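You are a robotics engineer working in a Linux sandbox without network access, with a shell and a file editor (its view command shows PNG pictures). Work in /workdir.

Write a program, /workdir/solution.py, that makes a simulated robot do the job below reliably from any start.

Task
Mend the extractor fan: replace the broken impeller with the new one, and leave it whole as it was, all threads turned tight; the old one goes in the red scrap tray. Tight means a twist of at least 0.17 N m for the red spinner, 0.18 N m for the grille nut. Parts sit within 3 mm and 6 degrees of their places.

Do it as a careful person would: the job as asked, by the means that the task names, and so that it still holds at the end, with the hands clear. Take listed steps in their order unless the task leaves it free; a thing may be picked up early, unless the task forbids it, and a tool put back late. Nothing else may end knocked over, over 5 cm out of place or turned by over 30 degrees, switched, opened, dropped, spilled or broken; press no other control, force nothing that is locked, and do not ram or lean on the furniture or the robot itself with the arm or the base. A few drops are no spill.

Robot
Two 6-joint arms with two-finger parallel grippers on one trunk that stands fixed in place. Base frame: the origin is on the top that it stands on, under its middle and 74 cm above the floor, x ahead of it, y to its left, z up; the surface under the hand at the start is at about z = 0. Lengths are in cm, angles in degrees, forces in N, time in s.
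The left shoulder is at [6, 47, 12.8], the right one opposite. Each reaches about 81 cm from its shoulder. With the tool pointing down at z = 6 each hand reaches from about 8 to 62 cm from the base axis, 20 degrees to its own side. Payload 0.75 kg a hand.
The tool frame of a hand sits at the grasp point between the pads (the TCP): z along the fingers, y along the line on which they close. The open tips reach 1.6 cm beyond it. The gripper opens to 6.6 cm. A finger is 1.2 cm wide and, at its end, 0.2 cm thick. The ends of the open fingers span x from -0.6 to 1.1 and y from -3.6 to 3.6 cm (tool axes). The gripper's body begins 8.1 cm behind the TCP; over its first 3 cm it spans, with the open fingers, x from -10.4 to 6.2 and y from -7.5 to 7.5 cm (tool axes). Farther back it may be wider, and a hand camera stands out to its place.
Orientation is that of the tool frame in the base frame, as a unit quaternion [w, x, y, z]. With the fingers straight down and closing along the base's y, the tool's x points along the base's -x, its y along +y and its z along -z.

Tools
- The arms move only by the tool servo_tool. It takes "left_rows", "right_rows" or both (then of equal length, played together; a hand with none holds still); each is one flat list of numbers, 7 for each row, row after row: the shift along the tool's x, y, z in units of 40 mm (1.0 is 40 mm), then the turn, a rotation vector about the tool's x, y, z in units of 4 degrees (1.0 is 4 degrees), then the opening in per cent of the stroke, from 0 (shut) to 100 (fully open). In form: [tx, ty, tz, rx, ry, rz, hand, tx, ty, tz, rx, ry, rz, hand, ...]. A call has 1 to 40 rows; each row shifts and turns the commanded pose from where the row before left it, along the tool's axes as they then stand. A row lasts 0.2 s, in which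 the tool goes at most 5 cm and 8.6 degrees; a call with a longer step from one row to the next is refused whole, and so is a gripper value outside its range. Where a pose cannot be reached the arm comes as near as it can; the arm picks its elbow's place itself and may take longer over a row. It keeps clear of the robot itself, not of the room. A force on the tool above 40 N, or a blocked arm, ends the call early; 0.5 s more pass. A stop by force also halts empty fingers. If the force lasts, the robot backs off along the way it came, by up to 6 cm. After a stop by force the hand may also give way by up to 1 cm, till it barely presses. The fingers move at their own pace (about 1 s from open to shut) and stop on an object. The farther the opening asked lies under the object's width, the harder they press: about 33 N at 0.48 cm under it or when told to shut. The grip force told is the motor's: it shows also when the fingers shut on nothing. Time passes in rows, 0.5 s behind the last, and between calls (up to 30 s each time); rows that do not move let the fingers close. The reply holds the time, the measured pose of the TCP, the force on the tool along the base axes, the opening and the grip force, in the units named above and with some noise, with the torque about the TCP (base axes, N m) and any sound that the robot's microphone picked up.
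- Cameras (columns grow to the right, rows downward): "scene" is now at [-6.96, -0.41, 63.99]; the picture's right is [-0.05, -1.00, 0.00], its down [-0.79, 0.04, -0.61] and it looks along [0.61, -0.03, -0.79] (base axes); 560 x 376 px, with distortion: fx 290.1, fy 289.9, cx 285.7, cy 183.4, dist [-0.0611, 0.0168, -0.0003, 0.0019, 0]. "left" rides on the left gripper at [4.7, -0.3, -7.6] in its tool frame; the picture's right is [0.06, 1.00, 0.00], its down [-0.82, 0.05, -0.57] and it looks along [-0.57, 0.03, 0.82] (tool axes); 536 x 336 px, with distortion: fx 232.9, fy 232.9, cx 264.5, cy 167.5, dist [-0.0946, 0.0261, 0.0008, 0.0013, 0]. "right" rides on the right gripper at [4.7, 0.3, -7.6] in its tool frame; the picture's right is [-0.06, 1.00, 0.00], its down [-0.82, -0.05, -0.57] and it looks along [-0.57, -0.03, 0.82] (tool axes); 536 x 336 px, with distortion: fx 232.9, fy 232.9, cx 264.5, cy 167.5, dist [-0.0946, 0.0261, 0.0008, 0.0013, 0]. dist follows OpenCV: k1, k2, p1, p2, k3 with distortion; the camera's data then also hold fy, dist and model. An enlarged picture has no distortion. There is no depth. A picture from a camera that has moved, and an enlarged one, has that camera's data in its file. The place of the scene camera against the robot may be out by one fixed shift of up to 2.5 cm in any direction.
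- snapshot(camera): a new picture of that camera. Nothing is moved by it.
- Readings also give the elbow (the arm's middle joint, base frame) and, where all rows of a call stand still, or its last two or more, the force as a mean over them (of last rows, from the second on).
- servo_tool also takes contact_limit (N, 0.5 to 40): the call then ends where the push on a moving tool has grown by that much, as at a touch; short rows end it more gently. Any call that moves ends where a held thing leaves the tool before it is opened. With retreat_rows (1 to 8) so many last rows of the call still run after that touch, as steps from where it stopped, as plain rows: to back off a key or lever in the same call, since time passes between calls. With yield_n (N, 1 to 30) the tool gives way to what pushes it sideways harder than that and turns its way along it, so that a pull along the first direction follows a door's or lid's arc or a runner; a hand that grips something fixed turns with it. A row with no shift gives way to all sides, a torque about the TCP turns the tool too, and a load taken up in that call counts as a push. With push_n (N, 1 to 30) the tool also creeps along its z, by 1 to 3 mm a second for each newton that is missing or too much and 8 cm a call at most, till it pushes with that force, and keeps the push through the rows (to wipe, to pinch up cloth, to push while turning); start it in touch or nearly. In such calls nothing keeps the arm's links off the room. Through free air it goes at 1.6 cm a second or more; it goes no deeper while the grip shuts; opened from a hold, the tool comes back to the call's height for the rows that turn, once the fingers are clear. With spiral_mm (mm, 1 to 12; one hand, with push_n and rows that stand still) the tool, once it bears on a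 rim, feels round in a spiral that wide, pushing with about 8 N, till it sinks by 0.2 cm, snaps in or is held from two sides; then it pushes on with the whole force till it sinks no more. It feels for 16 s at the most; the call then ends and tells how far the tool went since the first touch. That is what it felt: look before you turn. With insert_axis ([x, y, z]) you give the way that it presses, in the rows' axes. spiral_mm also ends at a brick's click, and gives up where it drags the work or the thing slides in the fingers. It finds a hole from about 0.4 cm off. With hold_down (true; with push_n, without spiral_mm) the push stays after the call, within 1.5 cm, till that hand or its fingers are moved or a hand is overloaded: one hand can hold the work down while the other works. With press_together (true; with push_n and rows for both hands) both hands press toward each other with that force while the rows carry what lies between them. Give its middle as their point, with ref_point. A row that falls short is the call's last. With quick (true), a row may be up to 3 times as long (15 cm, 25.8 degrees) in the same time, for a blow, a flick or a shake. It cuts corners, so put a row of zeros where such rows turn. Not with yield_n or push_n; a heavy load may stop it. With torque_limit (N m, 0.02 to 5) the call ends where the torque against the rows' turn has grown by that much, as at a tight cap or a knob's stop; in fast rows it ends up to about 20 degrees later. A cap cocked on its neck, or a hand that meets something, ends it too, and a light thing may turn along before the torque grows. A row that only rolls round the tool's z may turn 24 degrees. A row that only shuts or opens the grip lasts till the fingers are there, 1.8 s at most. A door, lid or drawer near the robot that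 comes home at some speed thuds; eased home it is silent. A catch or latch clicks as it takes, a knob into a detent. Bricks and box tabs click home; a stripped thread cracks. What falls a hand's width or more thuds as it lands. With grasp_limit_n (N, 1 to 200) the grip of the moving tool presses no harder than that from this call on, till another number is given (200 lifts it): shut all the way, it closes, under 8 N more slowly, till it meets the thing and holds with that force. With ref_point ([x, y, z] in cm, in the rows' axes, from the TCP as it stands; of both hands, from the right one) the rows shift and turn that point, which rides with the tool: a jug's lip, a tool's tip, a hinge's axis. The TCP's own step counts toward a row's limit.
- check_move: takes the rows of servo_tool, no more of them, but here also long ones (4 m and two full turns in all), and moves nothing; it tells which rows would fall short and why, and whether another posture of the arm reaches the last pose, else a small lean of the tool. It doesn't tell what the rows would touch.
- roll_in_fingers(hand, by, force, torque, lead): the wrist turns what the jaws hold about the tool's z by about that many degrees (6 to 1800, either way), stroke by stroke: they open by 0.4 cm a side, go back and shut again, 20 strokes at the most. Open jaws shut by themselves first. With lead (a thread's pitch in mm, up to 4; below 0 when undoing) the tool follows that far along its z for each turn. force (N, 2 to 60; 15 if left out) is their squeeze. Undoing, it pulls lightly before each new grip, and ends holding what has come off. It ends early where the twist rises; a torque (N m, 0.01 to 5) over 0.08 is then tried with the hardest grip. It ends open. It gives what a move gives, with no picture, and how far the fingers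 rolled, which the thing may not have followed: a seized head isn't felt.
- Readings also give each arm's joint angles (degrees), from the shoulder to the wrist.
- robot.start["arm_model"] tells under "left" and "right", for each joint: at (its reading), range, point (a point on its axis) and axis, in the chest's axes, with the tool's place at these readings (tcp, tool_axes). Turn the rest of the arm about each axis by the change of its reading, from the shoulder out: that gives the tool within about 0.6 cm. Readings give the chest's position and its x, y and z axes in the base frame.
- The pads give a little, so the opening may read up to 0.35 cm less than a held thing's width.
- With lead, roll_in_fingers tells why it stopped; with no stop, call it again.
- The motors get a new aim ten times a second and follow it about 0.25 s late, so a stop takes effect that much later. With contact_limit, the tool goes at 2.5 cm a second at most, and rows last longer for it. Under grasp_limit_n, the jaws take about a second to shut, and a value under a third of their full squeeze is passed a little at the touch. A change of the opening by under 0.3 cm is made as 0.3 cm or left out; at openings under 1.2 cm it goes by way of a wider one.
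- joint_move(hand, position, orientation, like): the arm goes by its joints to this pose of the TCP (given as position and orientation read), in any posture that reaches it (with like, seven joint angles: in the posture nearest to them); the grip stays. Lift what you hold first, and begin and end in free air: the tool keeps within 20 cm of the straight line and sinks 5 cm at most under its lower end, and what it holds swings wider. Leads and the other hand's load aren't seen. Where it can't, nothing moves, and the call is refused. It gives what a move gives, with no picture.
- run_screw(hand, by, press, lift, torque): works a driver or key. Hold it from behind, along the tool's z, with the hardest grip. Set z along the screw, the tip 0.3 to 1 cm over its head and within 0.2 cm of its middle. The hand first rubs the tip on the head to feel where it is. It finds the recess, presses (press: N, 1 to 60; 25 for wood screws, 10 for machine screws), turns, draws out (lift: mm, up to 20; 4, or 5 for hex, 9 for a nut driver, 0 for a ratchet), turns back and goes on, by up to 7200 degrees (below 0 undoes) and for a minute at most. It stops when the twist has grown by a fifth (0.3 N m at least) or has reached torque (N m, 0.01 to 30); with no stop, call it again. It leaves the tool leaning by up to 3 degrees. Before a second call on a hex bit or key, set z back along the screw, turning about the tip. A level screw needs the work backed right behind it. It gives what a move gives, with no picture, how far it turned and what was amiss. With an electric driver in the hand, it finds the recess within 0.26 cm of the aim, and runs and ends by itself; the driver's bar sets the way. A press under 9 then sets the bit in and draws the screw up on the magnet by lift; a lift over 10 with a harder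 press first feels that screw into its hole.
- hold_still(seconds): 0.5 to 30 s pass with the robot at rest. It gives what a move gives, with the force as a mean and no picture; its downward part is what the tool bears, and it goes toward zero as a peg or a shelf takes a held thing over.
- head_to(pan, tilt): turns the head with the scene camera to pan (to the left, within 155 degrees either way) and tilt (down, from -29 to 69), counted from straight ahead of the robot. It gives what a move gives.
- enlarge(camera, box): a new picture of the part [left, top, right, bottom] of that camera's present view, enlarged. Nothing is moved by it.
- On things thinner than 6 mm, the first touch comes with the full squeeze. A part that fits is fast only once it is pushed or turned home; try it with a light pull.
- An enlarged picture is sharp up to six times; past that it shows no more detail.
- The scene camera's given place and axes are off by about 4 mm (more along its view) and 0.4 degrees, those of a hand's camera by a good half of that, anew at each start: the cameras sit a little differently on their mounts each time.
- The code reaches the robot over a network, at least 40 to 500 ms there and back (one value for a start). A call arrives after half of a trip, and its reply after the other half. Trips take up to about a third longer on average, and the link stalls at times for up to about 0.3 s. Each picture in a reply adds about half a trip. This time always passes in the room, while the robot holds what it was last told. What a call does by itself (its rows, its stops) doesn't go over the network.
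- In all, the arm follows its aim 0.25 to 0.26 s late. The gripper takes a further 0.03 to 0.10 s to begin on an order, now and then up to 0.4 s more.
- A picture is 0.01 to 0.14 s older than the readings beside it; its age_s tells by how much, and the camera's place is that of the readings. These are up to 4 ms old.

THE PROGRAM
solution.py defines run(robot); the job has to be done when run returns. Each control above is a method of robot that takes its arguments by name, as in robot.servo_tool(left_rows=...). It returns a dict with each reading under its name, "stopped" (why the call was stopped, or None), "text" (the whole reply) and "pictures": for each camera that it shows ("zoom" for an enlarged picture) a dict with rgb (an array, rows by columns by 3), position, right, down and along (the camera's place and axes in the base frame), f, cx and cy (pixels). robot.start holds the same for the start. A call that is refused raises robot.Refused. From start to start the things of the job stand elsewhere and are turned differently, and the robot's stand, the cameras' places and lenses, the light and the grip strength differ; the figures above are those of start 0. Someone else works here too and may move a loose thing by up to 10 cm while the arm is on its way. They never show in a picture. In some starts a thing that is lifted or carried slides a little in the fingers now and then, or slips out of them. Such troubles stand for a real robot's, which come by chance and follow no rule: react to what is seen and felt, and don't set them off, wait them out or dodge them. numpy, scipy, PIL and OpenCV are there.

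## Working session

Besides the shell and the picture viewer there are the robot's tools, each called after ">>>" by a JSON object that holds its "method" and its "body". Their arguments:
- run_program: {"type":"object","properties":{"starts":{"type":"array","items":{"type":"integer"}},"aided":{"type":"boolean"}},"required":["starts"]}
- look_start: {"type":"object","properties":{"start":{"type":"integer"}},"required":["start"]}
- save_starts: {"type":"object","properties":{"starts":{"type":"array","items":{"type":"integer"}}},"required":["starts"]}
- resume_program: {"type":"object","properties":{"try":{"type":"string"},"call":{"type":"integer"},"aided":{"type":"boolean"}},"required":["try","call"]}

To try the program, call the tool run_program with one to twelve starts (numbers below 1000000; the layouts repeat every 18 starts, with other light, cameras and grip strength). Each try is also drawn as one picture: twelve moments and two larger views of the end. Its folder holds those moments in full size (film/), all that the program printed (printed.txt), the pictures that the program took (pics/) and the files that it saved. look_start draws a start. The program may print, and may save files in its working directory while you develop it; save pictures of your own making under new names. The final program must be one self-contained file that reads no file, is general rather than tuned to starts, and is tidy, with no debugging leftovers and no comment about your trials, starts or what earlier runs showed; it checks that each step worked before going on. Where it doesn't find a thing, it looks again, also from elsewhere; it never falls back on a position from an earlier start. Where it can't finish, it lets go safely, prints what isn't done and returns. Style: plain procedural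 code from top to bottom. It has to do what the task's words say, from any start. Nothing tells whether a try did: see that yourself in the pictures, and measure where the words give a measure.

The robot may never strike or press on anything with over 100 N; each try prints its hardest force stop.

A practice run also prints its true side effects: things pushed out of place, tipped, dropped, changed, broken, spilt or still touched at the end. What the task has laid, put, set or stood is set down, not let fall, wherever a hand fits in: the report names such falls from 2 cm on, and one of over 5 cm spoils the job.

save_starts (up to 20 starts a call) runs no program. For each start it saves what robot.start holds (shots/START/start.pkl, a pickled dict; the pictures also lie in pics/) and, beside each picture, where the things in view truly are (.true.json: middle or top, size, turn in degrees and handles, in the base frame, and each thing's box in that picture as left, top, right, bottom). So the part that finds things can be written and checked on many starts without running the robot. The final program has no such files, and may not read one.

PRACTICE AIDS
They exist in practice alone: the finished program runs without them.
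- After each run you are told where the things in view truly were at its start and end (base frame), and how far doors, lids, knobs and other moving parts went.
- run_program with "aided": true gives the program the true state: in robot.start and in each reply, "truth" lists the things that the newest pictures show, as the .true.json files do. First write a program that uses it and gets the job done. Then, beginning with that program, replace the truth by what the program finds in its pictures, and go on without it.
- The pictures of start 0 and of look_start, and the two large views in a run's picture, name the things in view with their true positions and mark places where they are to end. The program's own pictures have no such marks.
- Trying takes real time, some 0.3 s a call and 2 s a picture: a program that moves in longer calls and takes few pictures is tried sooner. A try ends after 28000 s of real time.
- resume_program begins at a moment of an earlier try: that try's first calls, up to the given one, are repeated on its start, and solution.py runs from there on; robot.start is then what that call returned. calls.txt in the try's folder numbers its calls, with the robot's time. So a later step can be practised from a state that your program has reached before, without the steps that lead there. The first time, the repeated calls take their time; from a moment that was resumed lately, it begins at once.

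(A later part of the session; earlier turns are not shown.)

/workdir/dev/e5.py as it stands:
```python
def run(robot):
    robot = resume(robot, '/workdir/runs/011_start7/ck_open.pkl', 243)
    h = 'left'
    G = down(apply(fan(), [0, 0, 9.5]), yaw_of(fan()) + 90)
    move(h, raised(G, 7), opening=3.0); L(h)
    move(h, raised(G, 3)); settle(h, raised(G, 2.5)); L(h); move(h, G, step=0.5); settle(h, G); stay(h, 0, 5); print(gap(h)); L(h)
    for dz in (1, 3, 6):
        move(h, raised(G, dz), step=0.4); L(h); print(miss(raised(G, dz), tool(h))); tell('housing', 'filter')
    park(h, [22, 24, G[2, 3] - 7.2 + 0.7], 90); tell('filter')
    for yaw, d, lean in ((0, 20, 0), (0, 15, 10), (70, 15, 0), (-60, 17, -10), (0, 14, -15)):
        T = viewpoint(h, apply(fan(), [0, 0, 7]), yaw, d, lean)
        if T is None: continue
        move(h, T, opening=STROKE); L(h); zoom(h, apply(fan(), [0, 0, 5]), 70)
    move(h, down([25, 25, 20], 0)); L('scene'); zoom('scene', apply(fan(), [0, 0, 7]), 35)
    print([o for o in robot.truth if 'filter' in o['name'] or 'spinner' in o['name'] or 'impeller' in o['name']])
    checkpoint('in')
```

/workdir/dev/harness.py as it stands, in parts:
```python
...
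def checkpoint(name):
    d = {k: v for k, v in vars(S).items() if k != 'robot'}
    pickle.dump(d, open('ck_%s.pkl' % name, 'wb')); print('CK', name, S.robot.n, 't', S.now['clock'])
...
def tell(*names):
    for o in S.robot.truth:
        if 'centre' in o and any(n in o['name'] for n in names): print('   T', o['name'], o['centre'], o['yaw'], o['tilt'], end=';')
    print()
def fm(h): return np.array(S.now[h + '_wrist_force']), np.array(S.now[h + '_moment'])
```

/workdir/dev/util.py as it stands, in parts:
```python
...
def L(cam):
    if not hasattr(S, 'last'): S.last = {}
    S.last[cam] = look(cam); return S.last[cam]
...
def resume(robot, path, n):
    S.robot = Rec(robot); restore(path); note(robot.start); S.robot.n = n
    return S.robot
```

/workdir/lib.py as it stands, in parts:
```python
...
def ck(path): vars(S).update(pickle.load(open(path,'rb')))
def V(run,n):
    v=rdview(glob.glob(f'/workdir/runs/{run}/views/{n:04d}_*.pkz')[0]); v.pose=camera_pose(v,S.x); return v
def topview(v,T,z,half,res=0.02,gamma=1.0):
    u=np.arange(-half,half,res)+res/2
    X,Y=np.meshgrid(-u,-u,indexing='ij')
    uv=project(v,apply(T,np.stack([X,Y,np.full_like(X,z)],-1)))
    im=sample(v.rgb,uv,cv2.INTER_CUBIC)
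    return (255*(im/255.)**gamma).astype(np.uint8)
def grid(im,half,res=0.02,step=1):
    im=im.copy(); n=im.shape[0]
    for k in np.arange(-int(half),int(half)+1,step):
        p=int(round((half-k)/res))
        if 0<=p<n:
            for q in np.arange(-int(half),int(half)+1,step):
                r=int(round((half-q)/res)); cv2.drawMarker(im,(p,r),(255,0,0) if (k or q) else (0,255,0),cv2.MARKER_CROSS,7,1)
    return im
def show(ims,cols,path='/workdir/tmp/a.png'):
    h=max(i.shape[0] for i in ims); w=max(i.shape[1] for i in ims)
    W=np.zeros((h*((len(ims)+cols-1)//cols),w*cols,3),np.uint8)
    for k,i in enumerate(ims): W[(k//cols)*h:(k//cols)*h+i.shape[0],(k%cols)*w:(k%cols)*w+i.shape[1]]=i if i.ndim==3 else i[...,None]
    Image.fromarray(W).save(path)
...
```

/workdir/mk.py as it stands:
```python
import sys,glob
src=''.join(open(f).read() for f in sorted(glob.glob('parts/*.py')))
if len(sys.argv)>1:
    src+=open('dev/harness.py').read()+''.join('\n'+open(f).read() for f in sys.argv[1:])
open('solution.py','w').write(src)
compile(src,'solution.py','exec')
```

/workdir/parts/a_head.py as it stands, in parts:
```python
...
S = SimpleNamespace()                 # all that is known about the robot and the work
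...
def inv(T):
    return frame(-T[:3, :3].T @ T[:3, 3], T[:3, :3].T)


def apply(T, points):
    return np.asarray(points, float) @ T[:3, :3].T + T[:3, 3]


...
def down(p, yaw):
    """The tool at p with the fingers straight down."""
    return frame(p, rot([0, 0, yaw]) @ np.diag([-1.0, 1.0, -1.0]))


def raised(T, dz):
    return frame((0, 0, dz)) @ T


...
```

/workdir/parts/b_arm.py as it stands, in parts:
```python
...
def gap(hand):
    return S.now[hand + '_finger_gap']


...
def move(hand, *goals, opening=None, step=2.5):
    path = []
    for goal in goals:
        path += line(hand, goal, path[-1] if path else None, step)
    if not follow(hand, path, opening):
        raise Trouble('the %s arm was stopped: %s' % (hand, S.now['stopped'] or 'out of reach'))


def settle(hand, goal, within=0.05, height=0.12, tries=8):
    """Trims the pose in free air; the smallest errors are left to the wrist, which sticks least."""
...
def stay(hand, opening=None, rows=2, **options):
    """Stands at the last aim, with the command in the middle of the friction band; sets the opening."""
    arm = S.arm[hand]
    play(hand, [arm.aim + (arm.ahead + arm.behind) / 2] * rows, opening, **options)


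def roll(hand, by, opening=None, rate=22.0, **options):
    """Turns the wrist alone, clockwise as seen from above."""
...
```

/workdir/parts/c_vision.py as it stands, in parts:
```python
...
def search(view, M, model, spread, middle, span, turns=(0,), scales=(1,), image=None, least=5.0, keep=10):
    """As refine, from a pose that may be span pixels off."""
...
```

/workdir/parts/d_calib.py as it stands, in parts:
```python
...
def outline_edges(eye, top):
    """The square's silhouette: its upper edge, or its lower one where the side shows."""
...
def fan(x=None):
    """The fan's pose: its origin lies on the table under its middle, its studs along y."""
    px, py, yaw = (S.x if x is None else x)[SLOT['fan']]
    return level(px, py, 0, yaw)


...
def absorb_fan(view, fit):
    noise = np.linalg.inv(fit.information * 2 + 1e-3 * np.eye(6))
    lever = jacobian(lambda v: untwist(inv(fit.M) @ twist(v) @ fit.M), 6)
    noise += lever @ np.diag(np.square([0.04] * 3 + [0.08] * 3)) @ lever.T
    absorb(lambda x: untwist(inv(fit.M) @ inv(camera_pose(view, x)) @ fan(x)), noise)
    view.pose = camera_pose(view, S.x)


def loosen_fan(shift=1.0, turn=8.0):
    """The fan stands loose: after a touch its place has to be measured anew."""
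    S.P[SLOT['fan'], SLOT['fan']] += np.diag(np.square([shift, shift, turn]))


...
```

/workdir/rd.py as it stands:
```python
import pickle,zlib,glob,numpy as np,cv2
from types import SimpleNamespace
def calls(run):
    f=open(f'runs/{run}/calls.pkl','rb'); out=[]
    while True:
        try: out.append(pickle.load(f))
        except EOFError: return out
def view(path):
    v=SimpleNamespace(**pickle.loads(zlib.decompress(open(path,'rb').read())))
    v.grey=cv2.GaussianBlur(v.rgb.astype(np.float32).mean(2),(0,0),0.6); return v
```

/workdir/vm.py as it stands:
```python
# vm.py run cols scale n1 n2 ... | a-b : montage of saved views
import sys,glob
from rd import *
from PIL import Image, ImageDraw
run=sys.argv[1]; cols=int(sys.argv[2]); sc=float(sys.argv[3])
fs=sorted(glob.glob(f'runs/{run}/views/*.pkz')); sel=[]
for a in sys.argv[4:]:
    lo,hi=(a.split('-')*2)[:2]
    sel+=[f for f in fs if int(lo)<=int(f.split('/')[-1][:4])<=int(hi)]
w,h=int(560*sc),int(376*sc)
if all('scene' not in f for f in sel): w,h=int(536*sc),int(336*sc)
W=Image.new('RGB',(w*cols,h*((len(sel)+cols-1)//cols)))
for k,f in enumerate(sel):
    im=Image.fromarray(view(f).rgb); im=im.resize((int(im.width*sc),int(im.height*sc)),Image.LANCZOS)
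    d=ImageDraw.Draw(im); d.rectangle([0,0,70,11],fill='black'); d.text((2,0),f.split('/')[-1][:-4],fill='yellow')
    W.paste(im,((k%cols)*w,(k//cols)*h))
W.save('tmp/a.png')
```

>>> {"method": "resume_program", "body": {"try": "011_start7", "call": 243, "aided": true}}

```text
start 7: the program crashed; ended at 419 s after 41 calls; force stops 1, the hardest at 42 N; side effects: vent filter is still touched; picture: runs/012_start7/film.png
truly, at the start (base frame, cm): extractor fan housing middle [26.4, 9.6, 5.8], turned -116.0 degrees; new impeller middle [34.4, -10.3, 2.0], turned 156.0 degrees; dust filter middle [26.4, 9.6, 8.2], turned -116.0 degrees; fan grille middle [26.4, 9.6, 9.2], turned -116.0 degrees; grille nut middle [29.2, 15.4, 10.3], turned -116.0 degrees; grille nut middle [23.5, 3.9, 10.3], turned -116.0 degrees; red scrap tray top [33.5, -23.8, 1.1], turned -90.0 degrees; grey work board middle [27.5, 3.2, 0.8], turned -90.0 degrees; leaflet middle [52.5, 12.5, 13.3], turned -90.0 degrees; red scrap tray middle [33.5, -23.8, 1.8], turned -90.0 degrees; orange t-shirt middle [33.3, 53.4, 3.8], its own corners (two of the hem, then the upper outer ends) [[27.4, 52.8, 0.5], [31.7, 53.2, 0.5], [36.5, 43.3, 0.5], [28.8, 60.9, 0.7]], the middle of its top edge [42.1, 52.3, 0.5], 21% lying open; white laundry tray middle [33.0, 52.5, 2.3], turned -90.0 degrees
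truly, at the end (base frame, cm): extractor fan housing middle [23.5, 9.6, 5.8], turned -84.0 degrees; new impeller middle [34.5, -10.3, 2.0], turned 156.0 degrees; dust filter middle [21.8, 24.4, 2.7], turned -89.0 degrees; fan grille middle [1.7, 22.3, 2.0], turned -89.0 degrees; red spinner middle [23.5, 9.6, 6.2], turned -84.0 degrees; grille nut middle [20.5, 31.7, 1.4], turned -31.0 degrees; grille nut middle [17.2, 27.4, 1.4], turned 174.0 degrees; broken impeller middle [23.0, 9.5, 4.2], turned -84.0 degrees; red scrap tray top [33.5, -23.8, 1.1], turned -90.0 degrees; grey work board middle [27.5, 3.2, 0.8], turned -90.0 degrees; red scrap tray middle [33.5, -23.8, 1.8], turned -90.0 degrees; white laundry tray middle [33.0, 52.5, 2.3], turned -90.0 degrees; orange t-shirt middle [33.3, 53.4, 3.8], its own corners (two of the hem, then the upper outer ends) [[27.4, 52.8, 0.5], [31.7, 53.2, 0.5], [36.5, 43.3, 0.5], [28.8, 60.9, 0.7]], the middle of its top edge [42.1, 52.3, 0.5], 21% lying open; leaflet middle [52.5, 12.5, 13.3], turned -90.0 degrees; purple towel middle [54.9, 48.8, 2.2], its own corners [[57.3, 59.2, 0.3], [50.3, 45.5, 0.3], [52.7, 34.6, 0.3], [63.5, 57.3, 0.3]], 23% lying open
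1.29
[ 0.1  -0.11  0.11 -0.05 -0.06  0.04]
   T extractor fan housing [23.5, 9.6, 5.8] -84.0 0;   T dust filter [23.4, 9.7, 9.0] -84.0 0;
[-0.05  0.21 -0.14  0.43  0.24 -0.07]
   T extractor fan housing [23.5, 9.6, 5.8] -84.0 0;   T dust filter [23.6, 9.4, 11.2] -84.0 0;
[ 0.07 -0.01  0.14  0.05 -0.03  0.05]
   T extractor fan housing [23.5, 9.6, 5.8] -84.0 0;   T dust filter [23.5, 9.7, 14.0] -84.0 0;
Traceback (most recent call last):
  File "solution.py", line 641, in run
    park(h, [22, 24, G[2, 3] - 7.2 + 0.7], 90); tell('filter')
    ~~~~^^^^^^^^^^^^^^^^^^^^^^^^^^^^^^^^^^^^^^
  File "solution.py", line 625, in park
    move(h, down(p, yaw), step=0.3); print('parked', miss(down(p, yaw), tool(h)))
    ~~~~^^^^^^^^^^^^^^^^^^^^^^^^^^^
  File "solution.py", line 268, in move
    raise Trouble('the %s arm was stopped: %s' % (hand, S.now['stopped'] or 'out of reach'))
<run_path>.Trouble: the left arm was stopped: stopped in row 5 (left hand): the force on the tool passed its limit at 42 N (the readings are from after the stop); the commanded pose is now the measured one
```

```bash
cd /workdir; ls runs/012_start7/views; python3 vm.py 012_start7 4 0.8 244-350
```

```text
0246_left.pkz
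0253_left.pkz
0263_left.pkz
0266_left.pkz
0269_left.pkz
0272_left.pkz
0275_left.pkz
```

View /workdir/tmp/a.png

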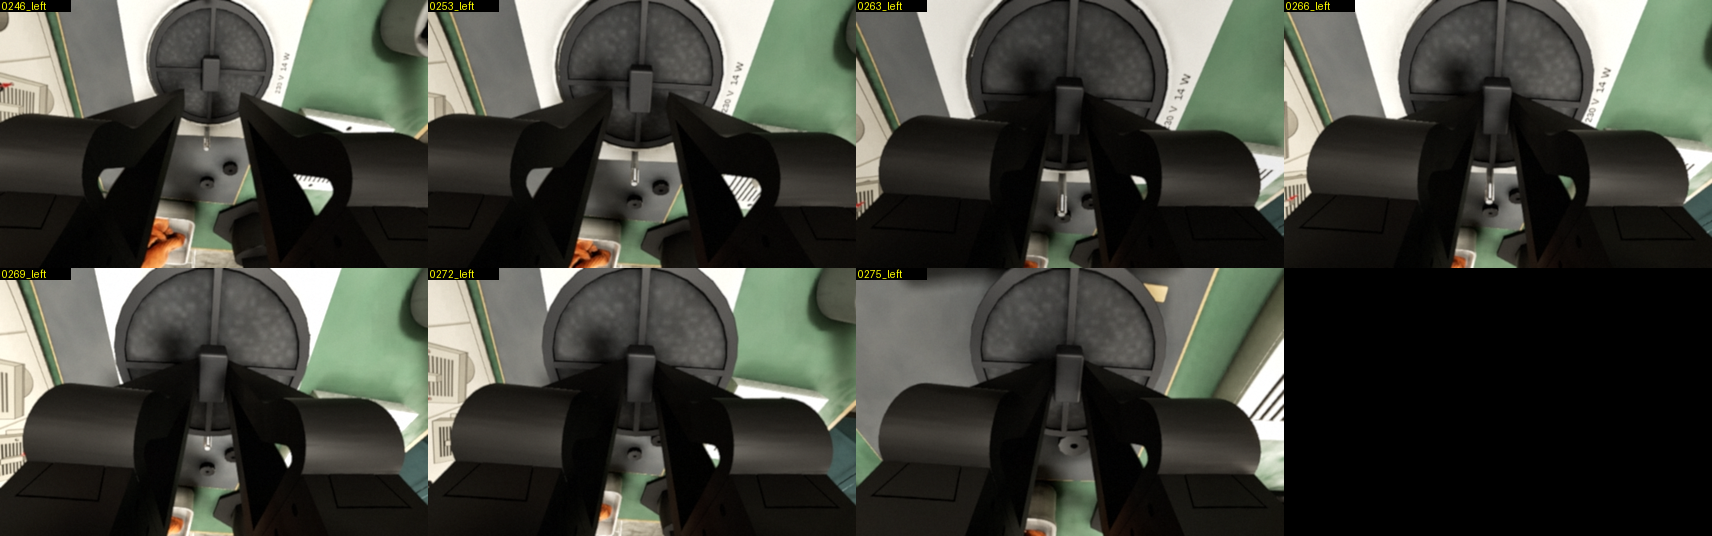

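```bash
cd /workdir && sed -i 's/park(h, \[22, 24,/park(h, [33, 27,/; s/move(h, raised(G, dz), step=0.4); L(h);/move(h, raised(G, dz), step=0.4);/' dev/e5.py && python3 mk.py dev/util.py dev/e5.py
```

```text
(no output)
```

>>> {"method": "resume_program", "body": {"try": "011_start7", "call": 243, "aided": true}}

```text
start 7: the program ran to its end; ended at 438 s after 53 calls; force stops 0; side effects: none; picture: runs/013_start7/film.png
truly, at the start (base frame, cm): extractor fan housing middle [26.4, 9.6, 5.8], turned -116.0 degrees; new impeller middle [34.4, -10.3, 2.0], turned 156.0 degrees; dust filter middle [26.4, 9.6, 8.2], turned -116.0 degrees; fan grille middle [26.4, 9.6, 9.2], turned -116.0 degrees; grille nut middle [29.2, 15.4, 10.3], turned -116.0 degrees; grille nut middle [23.5, 3.9, 10.3], turned -116.0 degrees; red scrap tray top [33.5, -23.8, 1.1], turned -90.0 degrees; grey work board middle [27.5, 3.2, 0.8], turned -90.0 degrees; leaflet middle [52.5, 12.5, 13.3], turned -90.0 degrees; red scrap tray middle [33.5, -23.8, 1.8], turned -90.0 degrees; orange t-shirt middle [33.3, 53.4, 3.8], its own corners (two of the hem, then the upper outer ends) [[27.4, 52.8, 0.5], [31.7, 53.2, 0.5], [36.5, 43.3, 0.5], [28.8, 60.9, 0.7]], the middle of its top edge [42.1, 52.3, 0.5], 21% lying open; white laundry tray middle [33.0, 52.5, 2.3], turned -90.0 degrees
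truly, at the end (base frame, cm): extractor fan housing middle [23.5, 9.6, 5.8], turned -84.0 degrees; new impeller middle [34.5, -10.3, 2.0], turned 156.0 degrees; dust filter middle [32.6, 27.7, 1.7], turned -89.0 degrees; fan grille middle [1.7, 22.3, 2.0], turned -89.0 degrees; red spinner middle [23.5, 9.6, 6.2], turned -84.0 degrees; grille nut middle [20.5, 31.7, 1.4], turned -31.0 degrees; grille nut middle [17.2, 27.4, 1.4], turned 174.0 degrees; broken impeller middle [23.0, 9.5, 4.2], turned -84.0 degrees; red scrap tray top [33.5, -23.8, 1.1], turned -90.0 degrees; red scrap tray middle [33.5, -23.8, 1.8], turned -90.0 degrees; grey work board middle [27.5, 3.2, 0.8], turned -90.0 degrees; leaflet middle [52.5, 12.5, 13.3], turned -90.0 degrees; orange t-shirt middle [33.3, 53.4, 3.8], its own corners (two of the hem, then the upper outer ends) [[27.4, 52.8, 0.5], [31.7, 53.2, 0.5], [36.5, 43.3, 0.5], [28.8, 60.9, 0.7]], the middle of its top edge [42.1, 52.3, 0.5], 21% lying open; white laundry tray middle [33.0, 52.5, 2.3], turned -90.0 degrees; purple towel middle [54.9, 48.8, 2.2], its own corners [[57.3, 59.2, 0.3], [50.3, 45.5, 0.3], [52.7, 34.6, 0.3], [63.5, 57.3, 0.3]], 23% lying open
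1.29
[ 0.01 -0.07  0.43 -0.45 -0.12 -0.03]
   T extractor fan housing [23.5, 9.6, 5.8] -84.0 0;   T dust filter [23.5, 9.8, 8.7] -83.0 1;
[ 0.15 -0.01  0.09 -0.46 -0.55 -0.12]
   T extractor fan housing [23.5, 9.6, 5.8] -84.0 0;   T dust filter [23.4, 9.7, 11.0] -83.0 1;
[-0.05 -0.11 -0.    0.18  0.17  0.15]
   T extractor fan housing [23.5, 9.6, 5.8] -84.0 0;   T dust filter [23.6, 9.9, 14.1] -83.0 0;
parked [-0.06  0.21 -0.19  0.4   0.   -0.19]
   T dust filter [32.6, 27.7, 1.7] -89.0 0;
[{'name': 'new impeller', 'centre': [34.5, -10.3, 2.0], 'size': [8.7, 8.6, 2.6], 'yaw': 156.0, 'tilt': 0, 'foot_top_z': [0.7, 3.3]}, {'name': 'dust filter', 'centre': [32.6, 27.7, 1.7], 'size': [11.0, 11.0, 1.9], 'yaw': -89.0, 'tilt': 0, 'foot_top_z': [0.7, 2.6]}, {'name': 'red spinner', 'centre': [23.5, 9.6, 6.2], 'size': [2.4, 2.4, 1.5], 'yaw': -84.0, 'tilt': 0, 'foot_top_z': [5.5, 7.0]}, {'name': 'broken impeller', 'centre': [23.0, 9.5, 4.2], 'size': [8.7, 7.0, 2.6], 'yaw': -84.0, 'tilt': 0, 'foot_top_z': [2.9, 5.5]}]
CK in 296 t 437.8
```

```bash
cd /workdir; ls runs/013_start7/views; python3 vm.py 013_start7 3 1.0 280-350
```

```text
0246_left.pkz
0252_left.pkz
0258_left.pkz
0264_left.pkz
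0272_left.pkz
0276_left.pkz
0277_left.pkz
0280_left.pkz
0281_left.pkz
0284_left.pkz
0285_left.pkz
0288_left.pkz
0289_left.pkz
0292_left.pkz
0293_left.pkz
0295_scene.pkz
0296_scene.pkz
```

View /workdir/tmp/a.png

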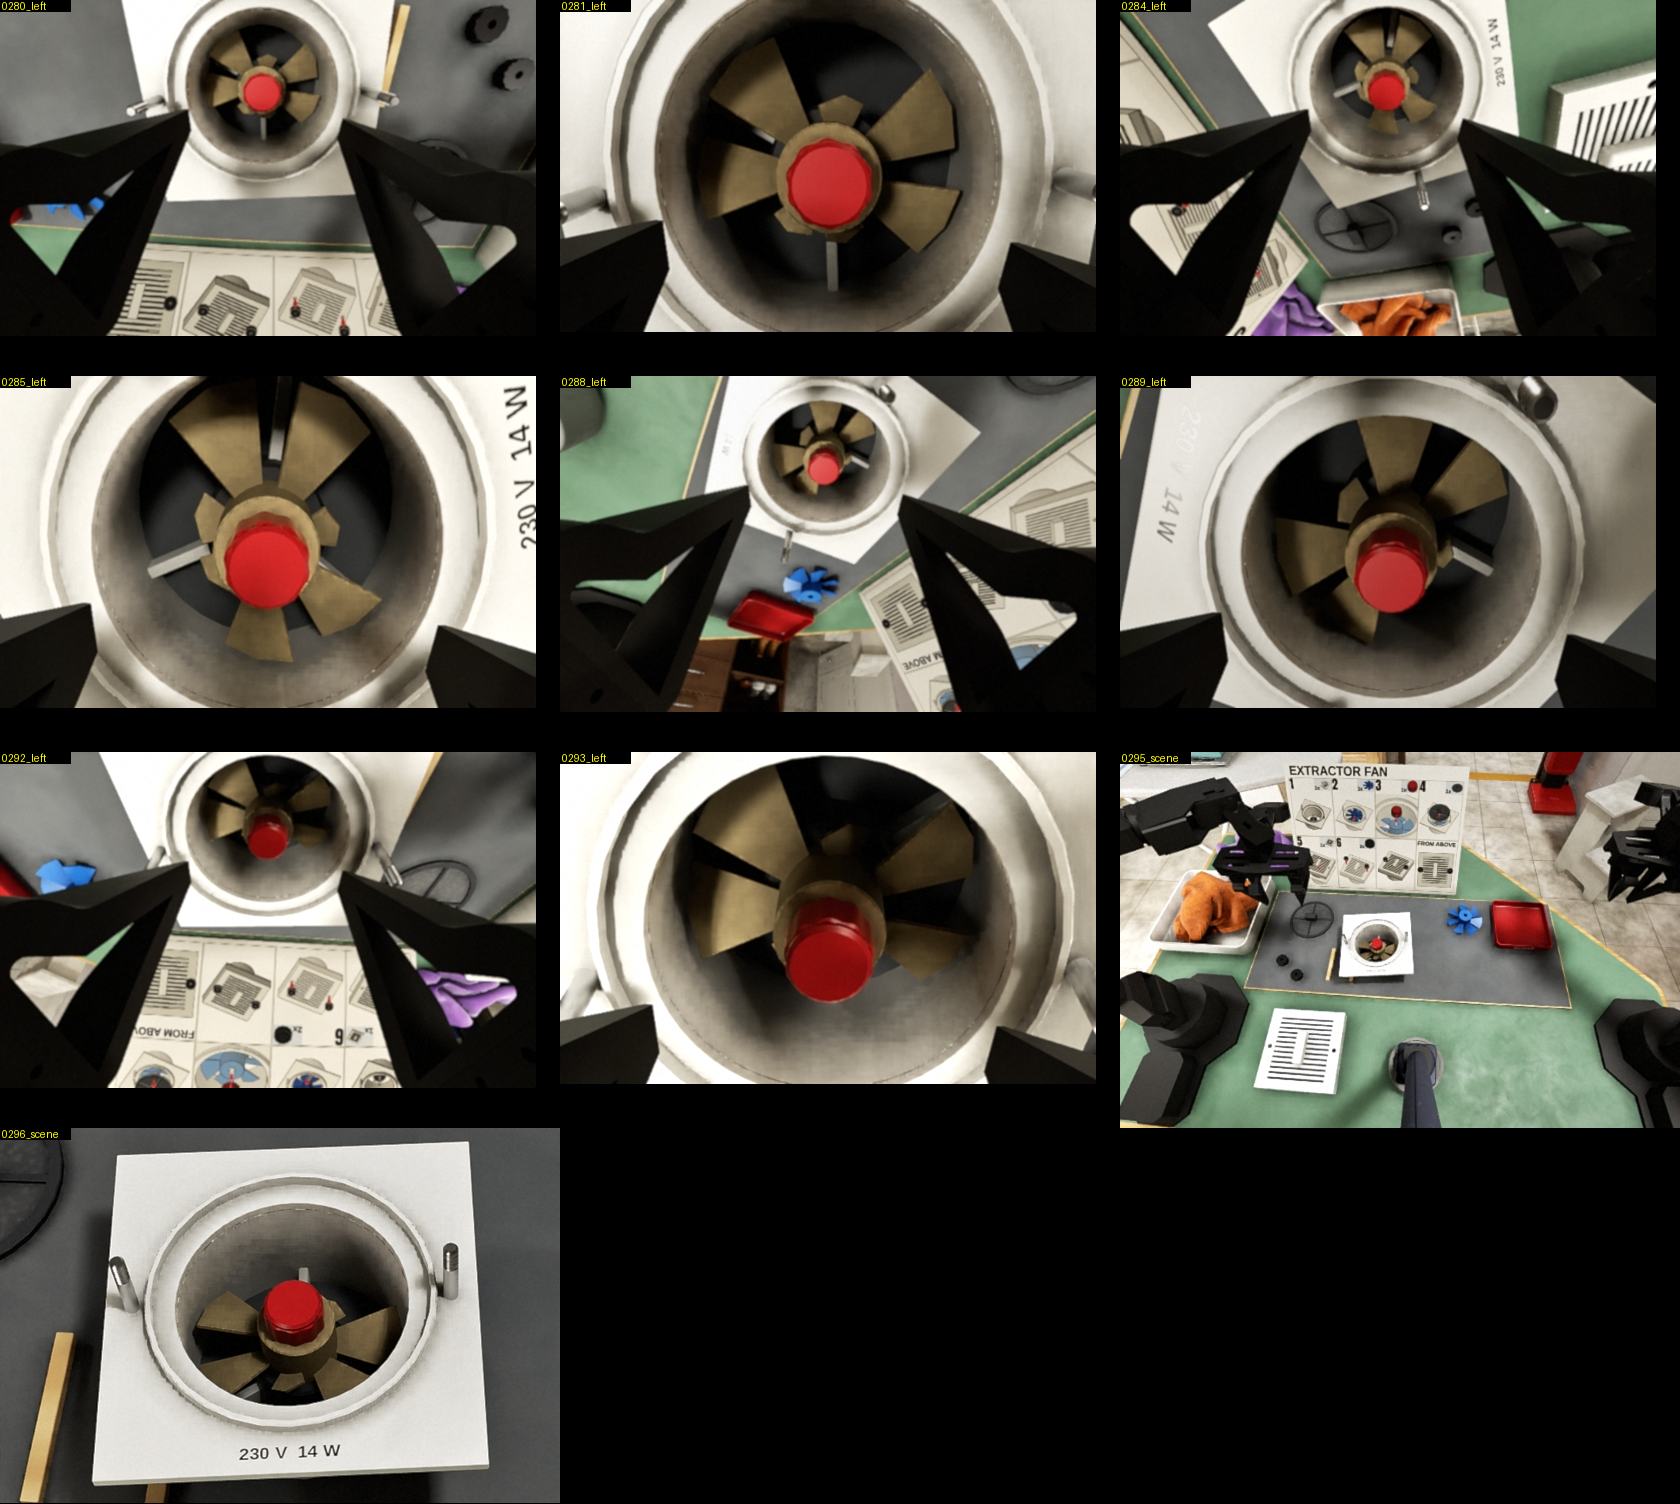

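```bash
cd /workdir
cat > tmp/an2.py <<'E'
import sys; sys.path.insert(0,'/workdir')
from lib import *
ck('runs/013_start7/ck_in.pkl')
ims=[]
for n in (281,289):
    for z in (5.5,7.2,7.7):
        ims.append(grid(topview(V('013_start7',n),fan(),z,7,0.025,0.9),7,0.025))
show(ims,3)
E
python3 tmp/an2.py
```

```text
(no output)
```

View /workdir/tmp/a.png

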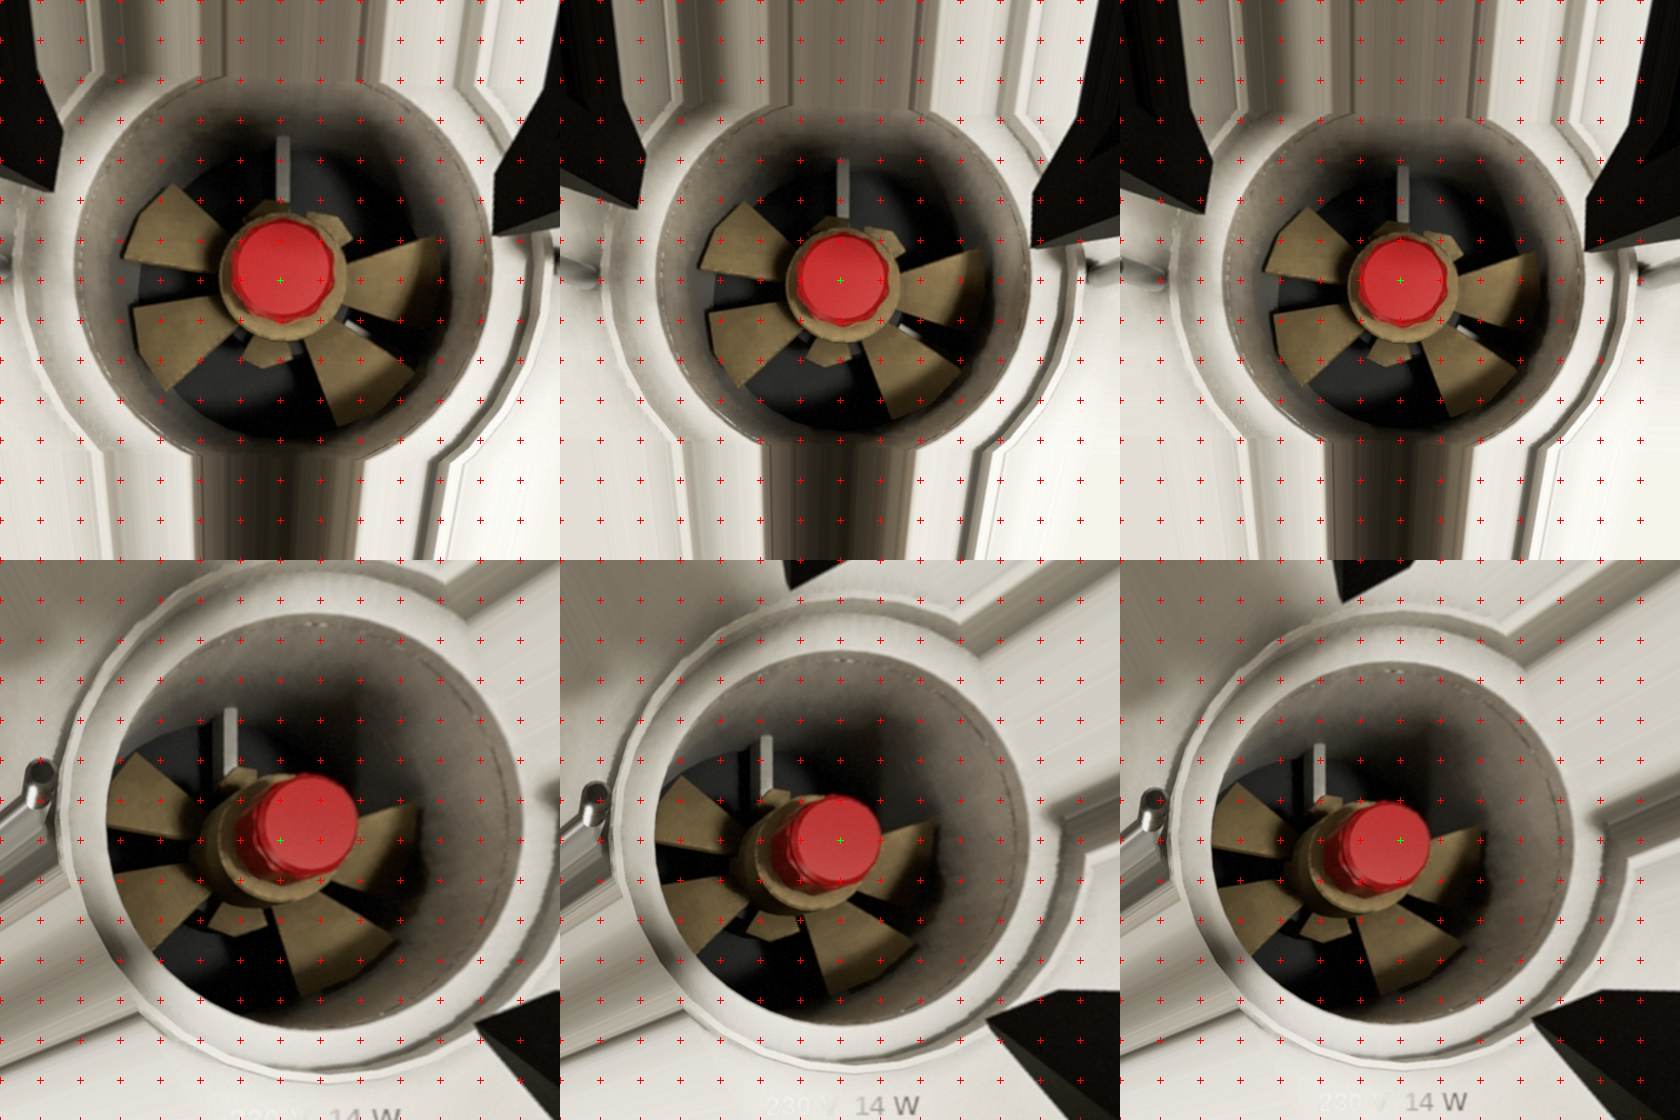

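```bash
cd /workdir
cat >> parts/c_vision.py <<'E'


def circle(radius, z, dark=-1, step=0.2, first=0.0, last=360.0):
    """A level circle's edge samples; dark is -1 if its inside is the darker side."""
    count = max(1, int(np.radians(last - first) * radius / step))
    angle = np.radians(first + (last - first) * (np.arange(count) + 0.5) / count)
    out = np.stack([np.cos(angle), np.sin(angle), 0 * angle], 1)
    return np.hstack([out * radius + [0, 0, z], np.cross([0, 0, 1], out), dark * out])
E
cat >> parts/d_calib.py <<'E'


def housing_edges(eye):
    return np.vstack(outline_edges(eye, 7.2) + [circle(4.65, 7.2)])
E
cat >> dev/util.py <<'E'
def seeopen(h):
    loosen_fan(0.5, 5)
    v = L(h); fit = search(v, inv(v.pose) @ fan(), housing_edges, [1, 1, 0.2, 0.3, 0.3, 10], [0, 0, 7.2], 12, (-8, -4, 0, 4, 8))
    if fit.share > 0.7: absorb_fan(v, fit)
    print('fan', round(fit.share, 2), fit.count, S.x[30:33], end=' ')
E
cat > dev/e6.py <<'E'
def run(robot):
    robot = resume(robot, '/workdir/runs/013_start7/ck_in.pkl', 296)
    h = 'left'
    G = down(apply(fan(), [0, 0, 7.3]), 0)
    move(h, raised(G, 9), opening=3.6); seeopen(h)
    G = down(apply(fan(), [0, 0, 7.3]), 0)
    move(h, raised(G, 3)); settle(h, raised(G, 2.5)); seeopen(h); move(h, G, step=0.5); settle(h, G); seeopen(h); print()
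    checkpoint('spin0')
    stay(h, 0, 5); print(gap(h)); L(h)
    for k in range(8):
        roll(h, -8, rate=4); print(fm(h)[1][2], end=' '); robot.snapshot(camera=h); tell('housing', 'spinner', 'broken')
    stay(h, 3.6, 4); seeopen(h)
    checkpoint('spin1')
E
python3 mk.py dev/util.py dev/e6.py
```

```text
(no output)
```

>>> {"method": "resume_program", "body": {"try": "013_start7", "call": 296, "aided": true}}

```text
start 7: the program ran to its end; ended at 476 s after 40 calls; force stops 0; side effects: none; picture: runs/014_start7/film.png
truly, at the start (base frame, cm): extractor fan housing middle [26.4, 9.6, 5.8], turned -116.0 degrees; new impeller middle [34.4, -10.3, 2.0], turned 156.0 degrees; dust filter middle [26.4, 9.6, 8.2], turned -116.0 degrees; fan grille middle [26.4, 9.6, 9.2], turned -116.0 degrees; grille nut middle [29.2, 15.4, 10.3], turned -116.0 degrees; grille nut middle [23.5, 3.9, 10.3], turned -116.0 degrees; red scrap tray top [33.5, -23.8, 1.1], turned -90.0 degrees; grey work board middle [27.5, 3.2, 0.8], turned -90.0 degrees; leaflet middle [52.5, 12.5, 13.3], turned -90.0 degrees; red scrap tray middle [33.5, -23.8, 1.8], turned -90.0 degrees; orange t-shirt middle [33.3, 53.4, 3.8], its own corners (two of the hem, then the upper outer ends) [[27.4, 52.8, 0.5], [31.7, 53.2, 0.5], [36.5, 43.3, 0.5], [28.8, 60.9, 0.7]], the middle of its top edge [42.1, 52.3, 0.5], 21% lying open; white laundry tray middle [33.0, 52.5, 2.3], turned -90.0 degrees
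truly, at the end (base frame, cm): extractor fan housing middle [23.4, 9.6, 5.8], turned -60.0 degrees; new impeller middle [34.5, -10.3, 2.0], turned 156.0 degrees; dust filter middle [32.6, 27.7, 1.7], turned -89.0 degrees; fan grille middle [1.7, 22.3, 2.0], turned -89.0 degrees; red spinner middle [23.4, 9.6, 6.3], turned -20.0 degrees; grille nut middle [20.5, 31.7, 1.4], turned -31.0 degrees; grille nut middle [17.2, 27.4, 1.4], turned 174.0 degrees; broken impeller middle [22.9, 9.2, 4.2], turned -60.0 degrees; red scrap tray top [33.5, -23.8, 1.1], turned -90.0 degrees; grey work board middle [27.5, 3.2, 0.8], turned -90.0 degrees; red scrap tray middle [33.5, -23.8, 1.8], turned -90.0 degrees; leaflet middle [52.5, 12.5, 13.3], turned -90.0 degrees; white laundry tray middle [33.0, 52.5, 2.3], turned -90.0 degrees; orange t-shirt middle [33.3, 53.4, 3.8], its own corners (two of the hem, then the upper outer ends) [[27.4, 52.8, 0.5], [31.7, 53.2, 0.5], [36.5, 43.3, 0.5], [28.8, 60.9, 0.7]], the middle of its top edge [42.1, 52.3, 0.5], 21% lying open
fan 1.0 174 [23.54  8.9   5.16] fan 0.99 143 [23.55  8.94  5.21] fan 0.95 127 [23.53  8.96  5.52] 
CK spin0 314 t 457.2
2.26
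-0.18    T extractor fan housing [23.5, 9.5, 5.8] -78.0 0;   T red spinner [23.5, 9.5, 6.2] -76.0 0;   T broken impeller [23.0, 9.4, 4.2] -78.0 0;
-0.15    T extractor fan housing [23.5, 9.5, 5.8] -72.0 0;   T red spinner [23.5, 9.5, 6.2] -68.0 0;   T broken impeller [23.0, 9.3, 4.2] -72.0 0;
-0.14    T extractor fan housing [23.4, 9.6, 5.8] -66.0 0;   T red spinner [23.4, 9.6, 6.2] -60.0 0;   T broken impeller [22.9, 9.3, 4.2] -66.0 0;
-0.19    T extractor fan housing [23.4, 9.6, 5.8] -62.0 0;   T red spinner [23.4, 9.6, 6.2] -52.0 0;   T broken impeller [23.0, 9.3, 4.2] -62.0 0;
-0.13    T extractor fan housing [23.4, 9.6, 5.8] -62.0 0;   T red spinner [23.4, 9.6, 6.3] -44.0 0;   T broken impeller [23.0, 9.3, 4.2] -62.0 0;
-0.13    T extractor fan housing [23.4, 9.5, 5.8] -61.0 0;   T red spinner [23.4, 9.5, 6.3] -36.0 0;   T broken impeller [22.9, 9.2, 4.2] -61.0 0;
-0.08    T extractor fan housing [23.4, 9.5, 5.8] -61.0 0;   T red spinner [23.4, 9.5, 6.3] -28.0 0;   T broken impeller [22.9, 9.2, 4.2] -61.0 0;
-0.12    T extractor fan housing [23.4, 9.6, 5.8] -60.0 0;   T red spinner [23.4, 9.6, 6.3] -20.0 0;   T broken impeller [22.9, 9.2, 4.2] -60.0 0;
fan 0.63 95 [23.53  8.96  5.52] CK spin1 336 t 475.7
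```

```bash
cd /workdir
cat > tmp/lay.py <<'E'
import json,numpy as np,matplotlib
matplotlib.use('Agg')
import matplotlib.pyplot as P
f,A=P.subplots(3,6,figsize=(20,10))
for s in range(18):
    import glob
    T=json.load(open(glob.glob(f'/workdir/shots/{s}/pics/*scene.true.json')[0]))
    T=T if isinstance(T,list) else T.get('things',T.get('truth'))
    g=lambda n:[o for o in T if n in o['name'] and 'centre' in o][0]
    a=A.flat[s]
    def rect(c,w,h,yaw,**k):
        t=np.radians(yaw); R=np.array([[np.cos(t),-np.sin(t)],[np.sin(t),np.cos(t)]])
        p=np.array([[1,1],[1,-1],[-1,-1],[-1,1],[1,1]])*[w/2,h/2]@R.T+c[:2]; a.plot(-p[:,1],p[:,0],**k)
    def circ(c,r,**k):
        t=np.linspace(0,6.3,200); a.plot(-(c[1]+r*np.sin(t)),c[0]+r*np.cos(t),**k)
    b=g('board'); fa=g('housing'); im=g('new imp'); tr=g('scrap')
    rect(np.array(b['centre']),28,72,b['yaw']+90,c='gray'); rect(np.array(fa['centre']),15,15,fa['yaw'],c='k'); circ(fa['centre'],5,c='k'); circ(im['centre'],4.35,c='b'); rect(np.array(tr['centre']),13,13,tr['yaw'],c='r')
    for y in (12.5,18): rect(np.array(b['centre'][:2])+[-6.25,y],8.5,.8,0,c='orange')
    circ([6,47],54,c='g'); circ([6,-47],54,c='g'); circ([0,0],5,c='m')
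    a.set_xlim(-40,45); a.set_ylim(-10,52); a.set_aspect(1); a.set_title(str(s))
    print(s,b['centre'][:2],b['yaw'],'fan',np.round(np.subtract(fa['centre'],b['centre'])[:2],1),fa['yaw']+90,'imp',np.round(np.subtract(im['centre'],b['centre'])[:2],1))
P.tight_layout(); P.savefig('/workdir/tmp/a.png',dpi=85)
E
python3 tmp/lay.py
```

```text
Traceback (most recent call last):
  File "/workdir/tmp/lay.py", line 1, in <module>
    import json,numpy as np,matplotlib
ModuleNotFoundError: No module named 'matplotlib'
```

View /workdir/tmp/a.png

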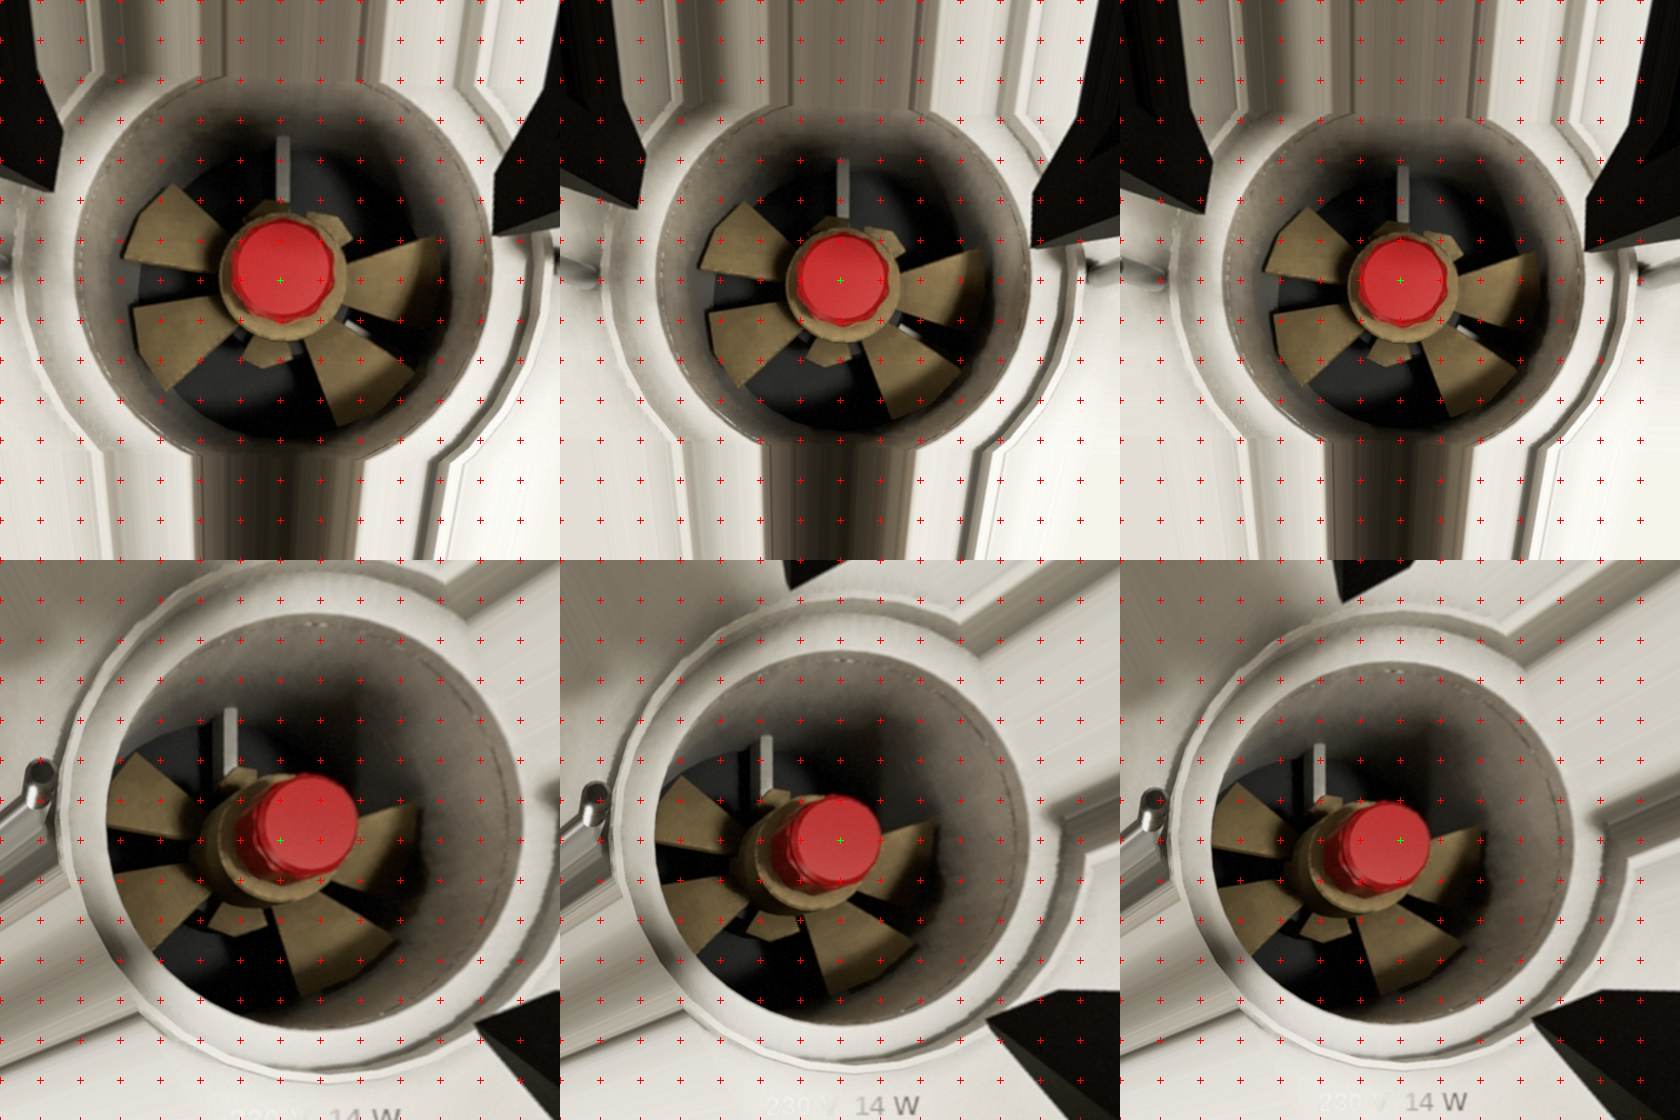

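```bash
cd /workdir && cat > tmp/lay.py <<'E'
import json,numpy as np,glob,cv2
from PIL import Image
ims=[]
for s in range(18):
    T=json.load(open(glob.glob(f'/workdir/shots/{s}/pics/*scene.true.json')[0]))
    T=T if isinstance(T,list) else T.get('things',T.get('truth'))
    g=lambda n:[o for o in T if n in o['name'] and 'centre' in o][0]
    im_=np.full((200,280,3),255,np.uint8); k=3.3
    def pl(p,c): cv2.polylines(im_,[np.round(np.stack([(45-p[:,1])*k,(51-p[:,0])*k],1)*16).astype(np.int32)],False,c,1,cv2.LINE_AA,4)
    def rect(c,w,h,yaw,col):
        t=np.radians(yaw); R=np.array([[np.cos(t),-np.sin(t)],[np.sin(t),np.cos(t)]])
        pl(np.array([[1,1],[1,-1],[-1,-1],[-1,1],[1,1]])*[w/2,h/2]@R.T+np.array(c)[:2],col)
    def circ(c,r,col):
        t=np.linspace(0,6.3,200); pl(np.stack([c[0]+r*np.cos(t),c[1]+r*np.sin(t)],1),col)
    b=g('board'); fa=g('housing'); im=g('new imp'); tr=g('scrap')
    rect(b['centre'],28,72,b['yaw']+90,(150,150,150)); rect(fa['centre'],15,15,fa['yaw'],(0,0,0)); circ(fa['centre'],5,(0,0,0)); circ(im['centre'],4.35,(0,0,255)); rect(tr['centre'],13,13,tr['yaw'],(255,0,0))
    for y in (12.5,18): rect(np.array(b['centre'][:2])+[-6.25,y],8.5,.8,0,(255,150,0))
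    circ([6,47],54,(0,180,0)); circ([6,-47],54,(0,180,0)); circ([0,0],5,(200,0,200))
    cv2.putText(im_,str(s),(3,14),0,.5,(0,0,0)); ims.append(im_)
    print(s,b['centre'][:2],b['yaw'],'fan',np.round(np.subtract(fa['centre'],b['centre'])[:2],1),fa['yaw']+90,'imp',np.round(np.subtract(im['centre'],b['centre'])[:2],1),'tray',np.round(np.subtract(tr['centre'],b['centre'])[:2],1))
Image.fromarray(np.vstack([np.hstack(ims[i*6:i*6+6]) for i in range(3)])).save('/workdir/tmp/a.png')
E
python3 tmp/lay.py
```

```text
0 [32.5, -1.8] -90.0 fan [3.1 4.3] -10.0 imp [ -4.5 -16.1] tray [  6. -27.]
1 [26.8, 1.3] -91.0 fan [ 4.2 -1. ] 15.0 imp [ -4.7 -16. ] tray [  5.7 -27.1]
2 [30.4, -3.1] -92.0 fan [ 3.5 15.2] -33.0 imp [ 4.4 -8.6] tray [  4.8 -27.2]
3 [25.2, -0.3] -91.0 fan [ 2.6 15.8] 38.0 imp [ -0.2 -12. ] tray [  5.6 -27.1]
4 [32.5, -1.8] -90.0 fan [3.1 8.3] -41.0 imp [  0.9 -13.7] tray [  6. -27.]
5 [27.5, 3.2] -90.0 fan [ 2.4 13. ] 6.0 imp [ 3.5 -9.4] tray [  6. -27.]
6 [27.5, 3.2] -90.0 fan [1.9 5.5] -37.0 imp [  5.9 -13.4] tray [  6. -27.]
7 [27.5, 3.2] -90.0 fan [-1.1  6.4] -26.0 imp [  6.9 -13.5] tray [  6. -27.]
8 [27.5, 3.2] -90.0 fan [3.6 1.7] 12.0 imp [ -4.5 -16.1] tray [  6. -27.]
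9 [27.5, 3.2] -90.0 fan [-7.1  0.1] -42.0 imp [ -4.5 -16.1] tray [  6. -27.]
10 [27.5, 3.2] -90.0 fan [1.3 4.9] 11.0 imp [  5.6 -13.1] tray [  6. -27.]
11 [27.5, 3.2] -90.0 fan [2.2 1.7] 20.0 imp [ -4.5 -16.1] tray [  6. -27.]
12 [32.5, -6.8] -90.0 fan [4.2 9.5] 8.0 imp [-5.3 -8. ] tray [  6. -27.]
13 [26.4, 2.3] -90.0 fan [-4.9  0.8] 44.0 imp [ -4.6 -16.1] tray [  5.8 -27.1]
14 [26.1, 1.1] -90.0 fan [-3.6 -0.5] 16.0 imp [ -4.6 -16.1] tray [  5.8 -27.1]
15 [26.8, 2.7] -89.0 fan [-4.6  3.8] -20.0 imp [ -4.3 -16.1] tray [  6.3 -26.9]
16 [27.5, 3.2] -90.0 fan [ 2.6 14.5] -13.0 imp [ -7.2 -10.9] tray [  6. -27.]
17 [25.6, 2.7] -92.0 fan [3.5 8.9] 18.0 imp [ 2.1 -9.3] tray [  5.  -27.2]
```

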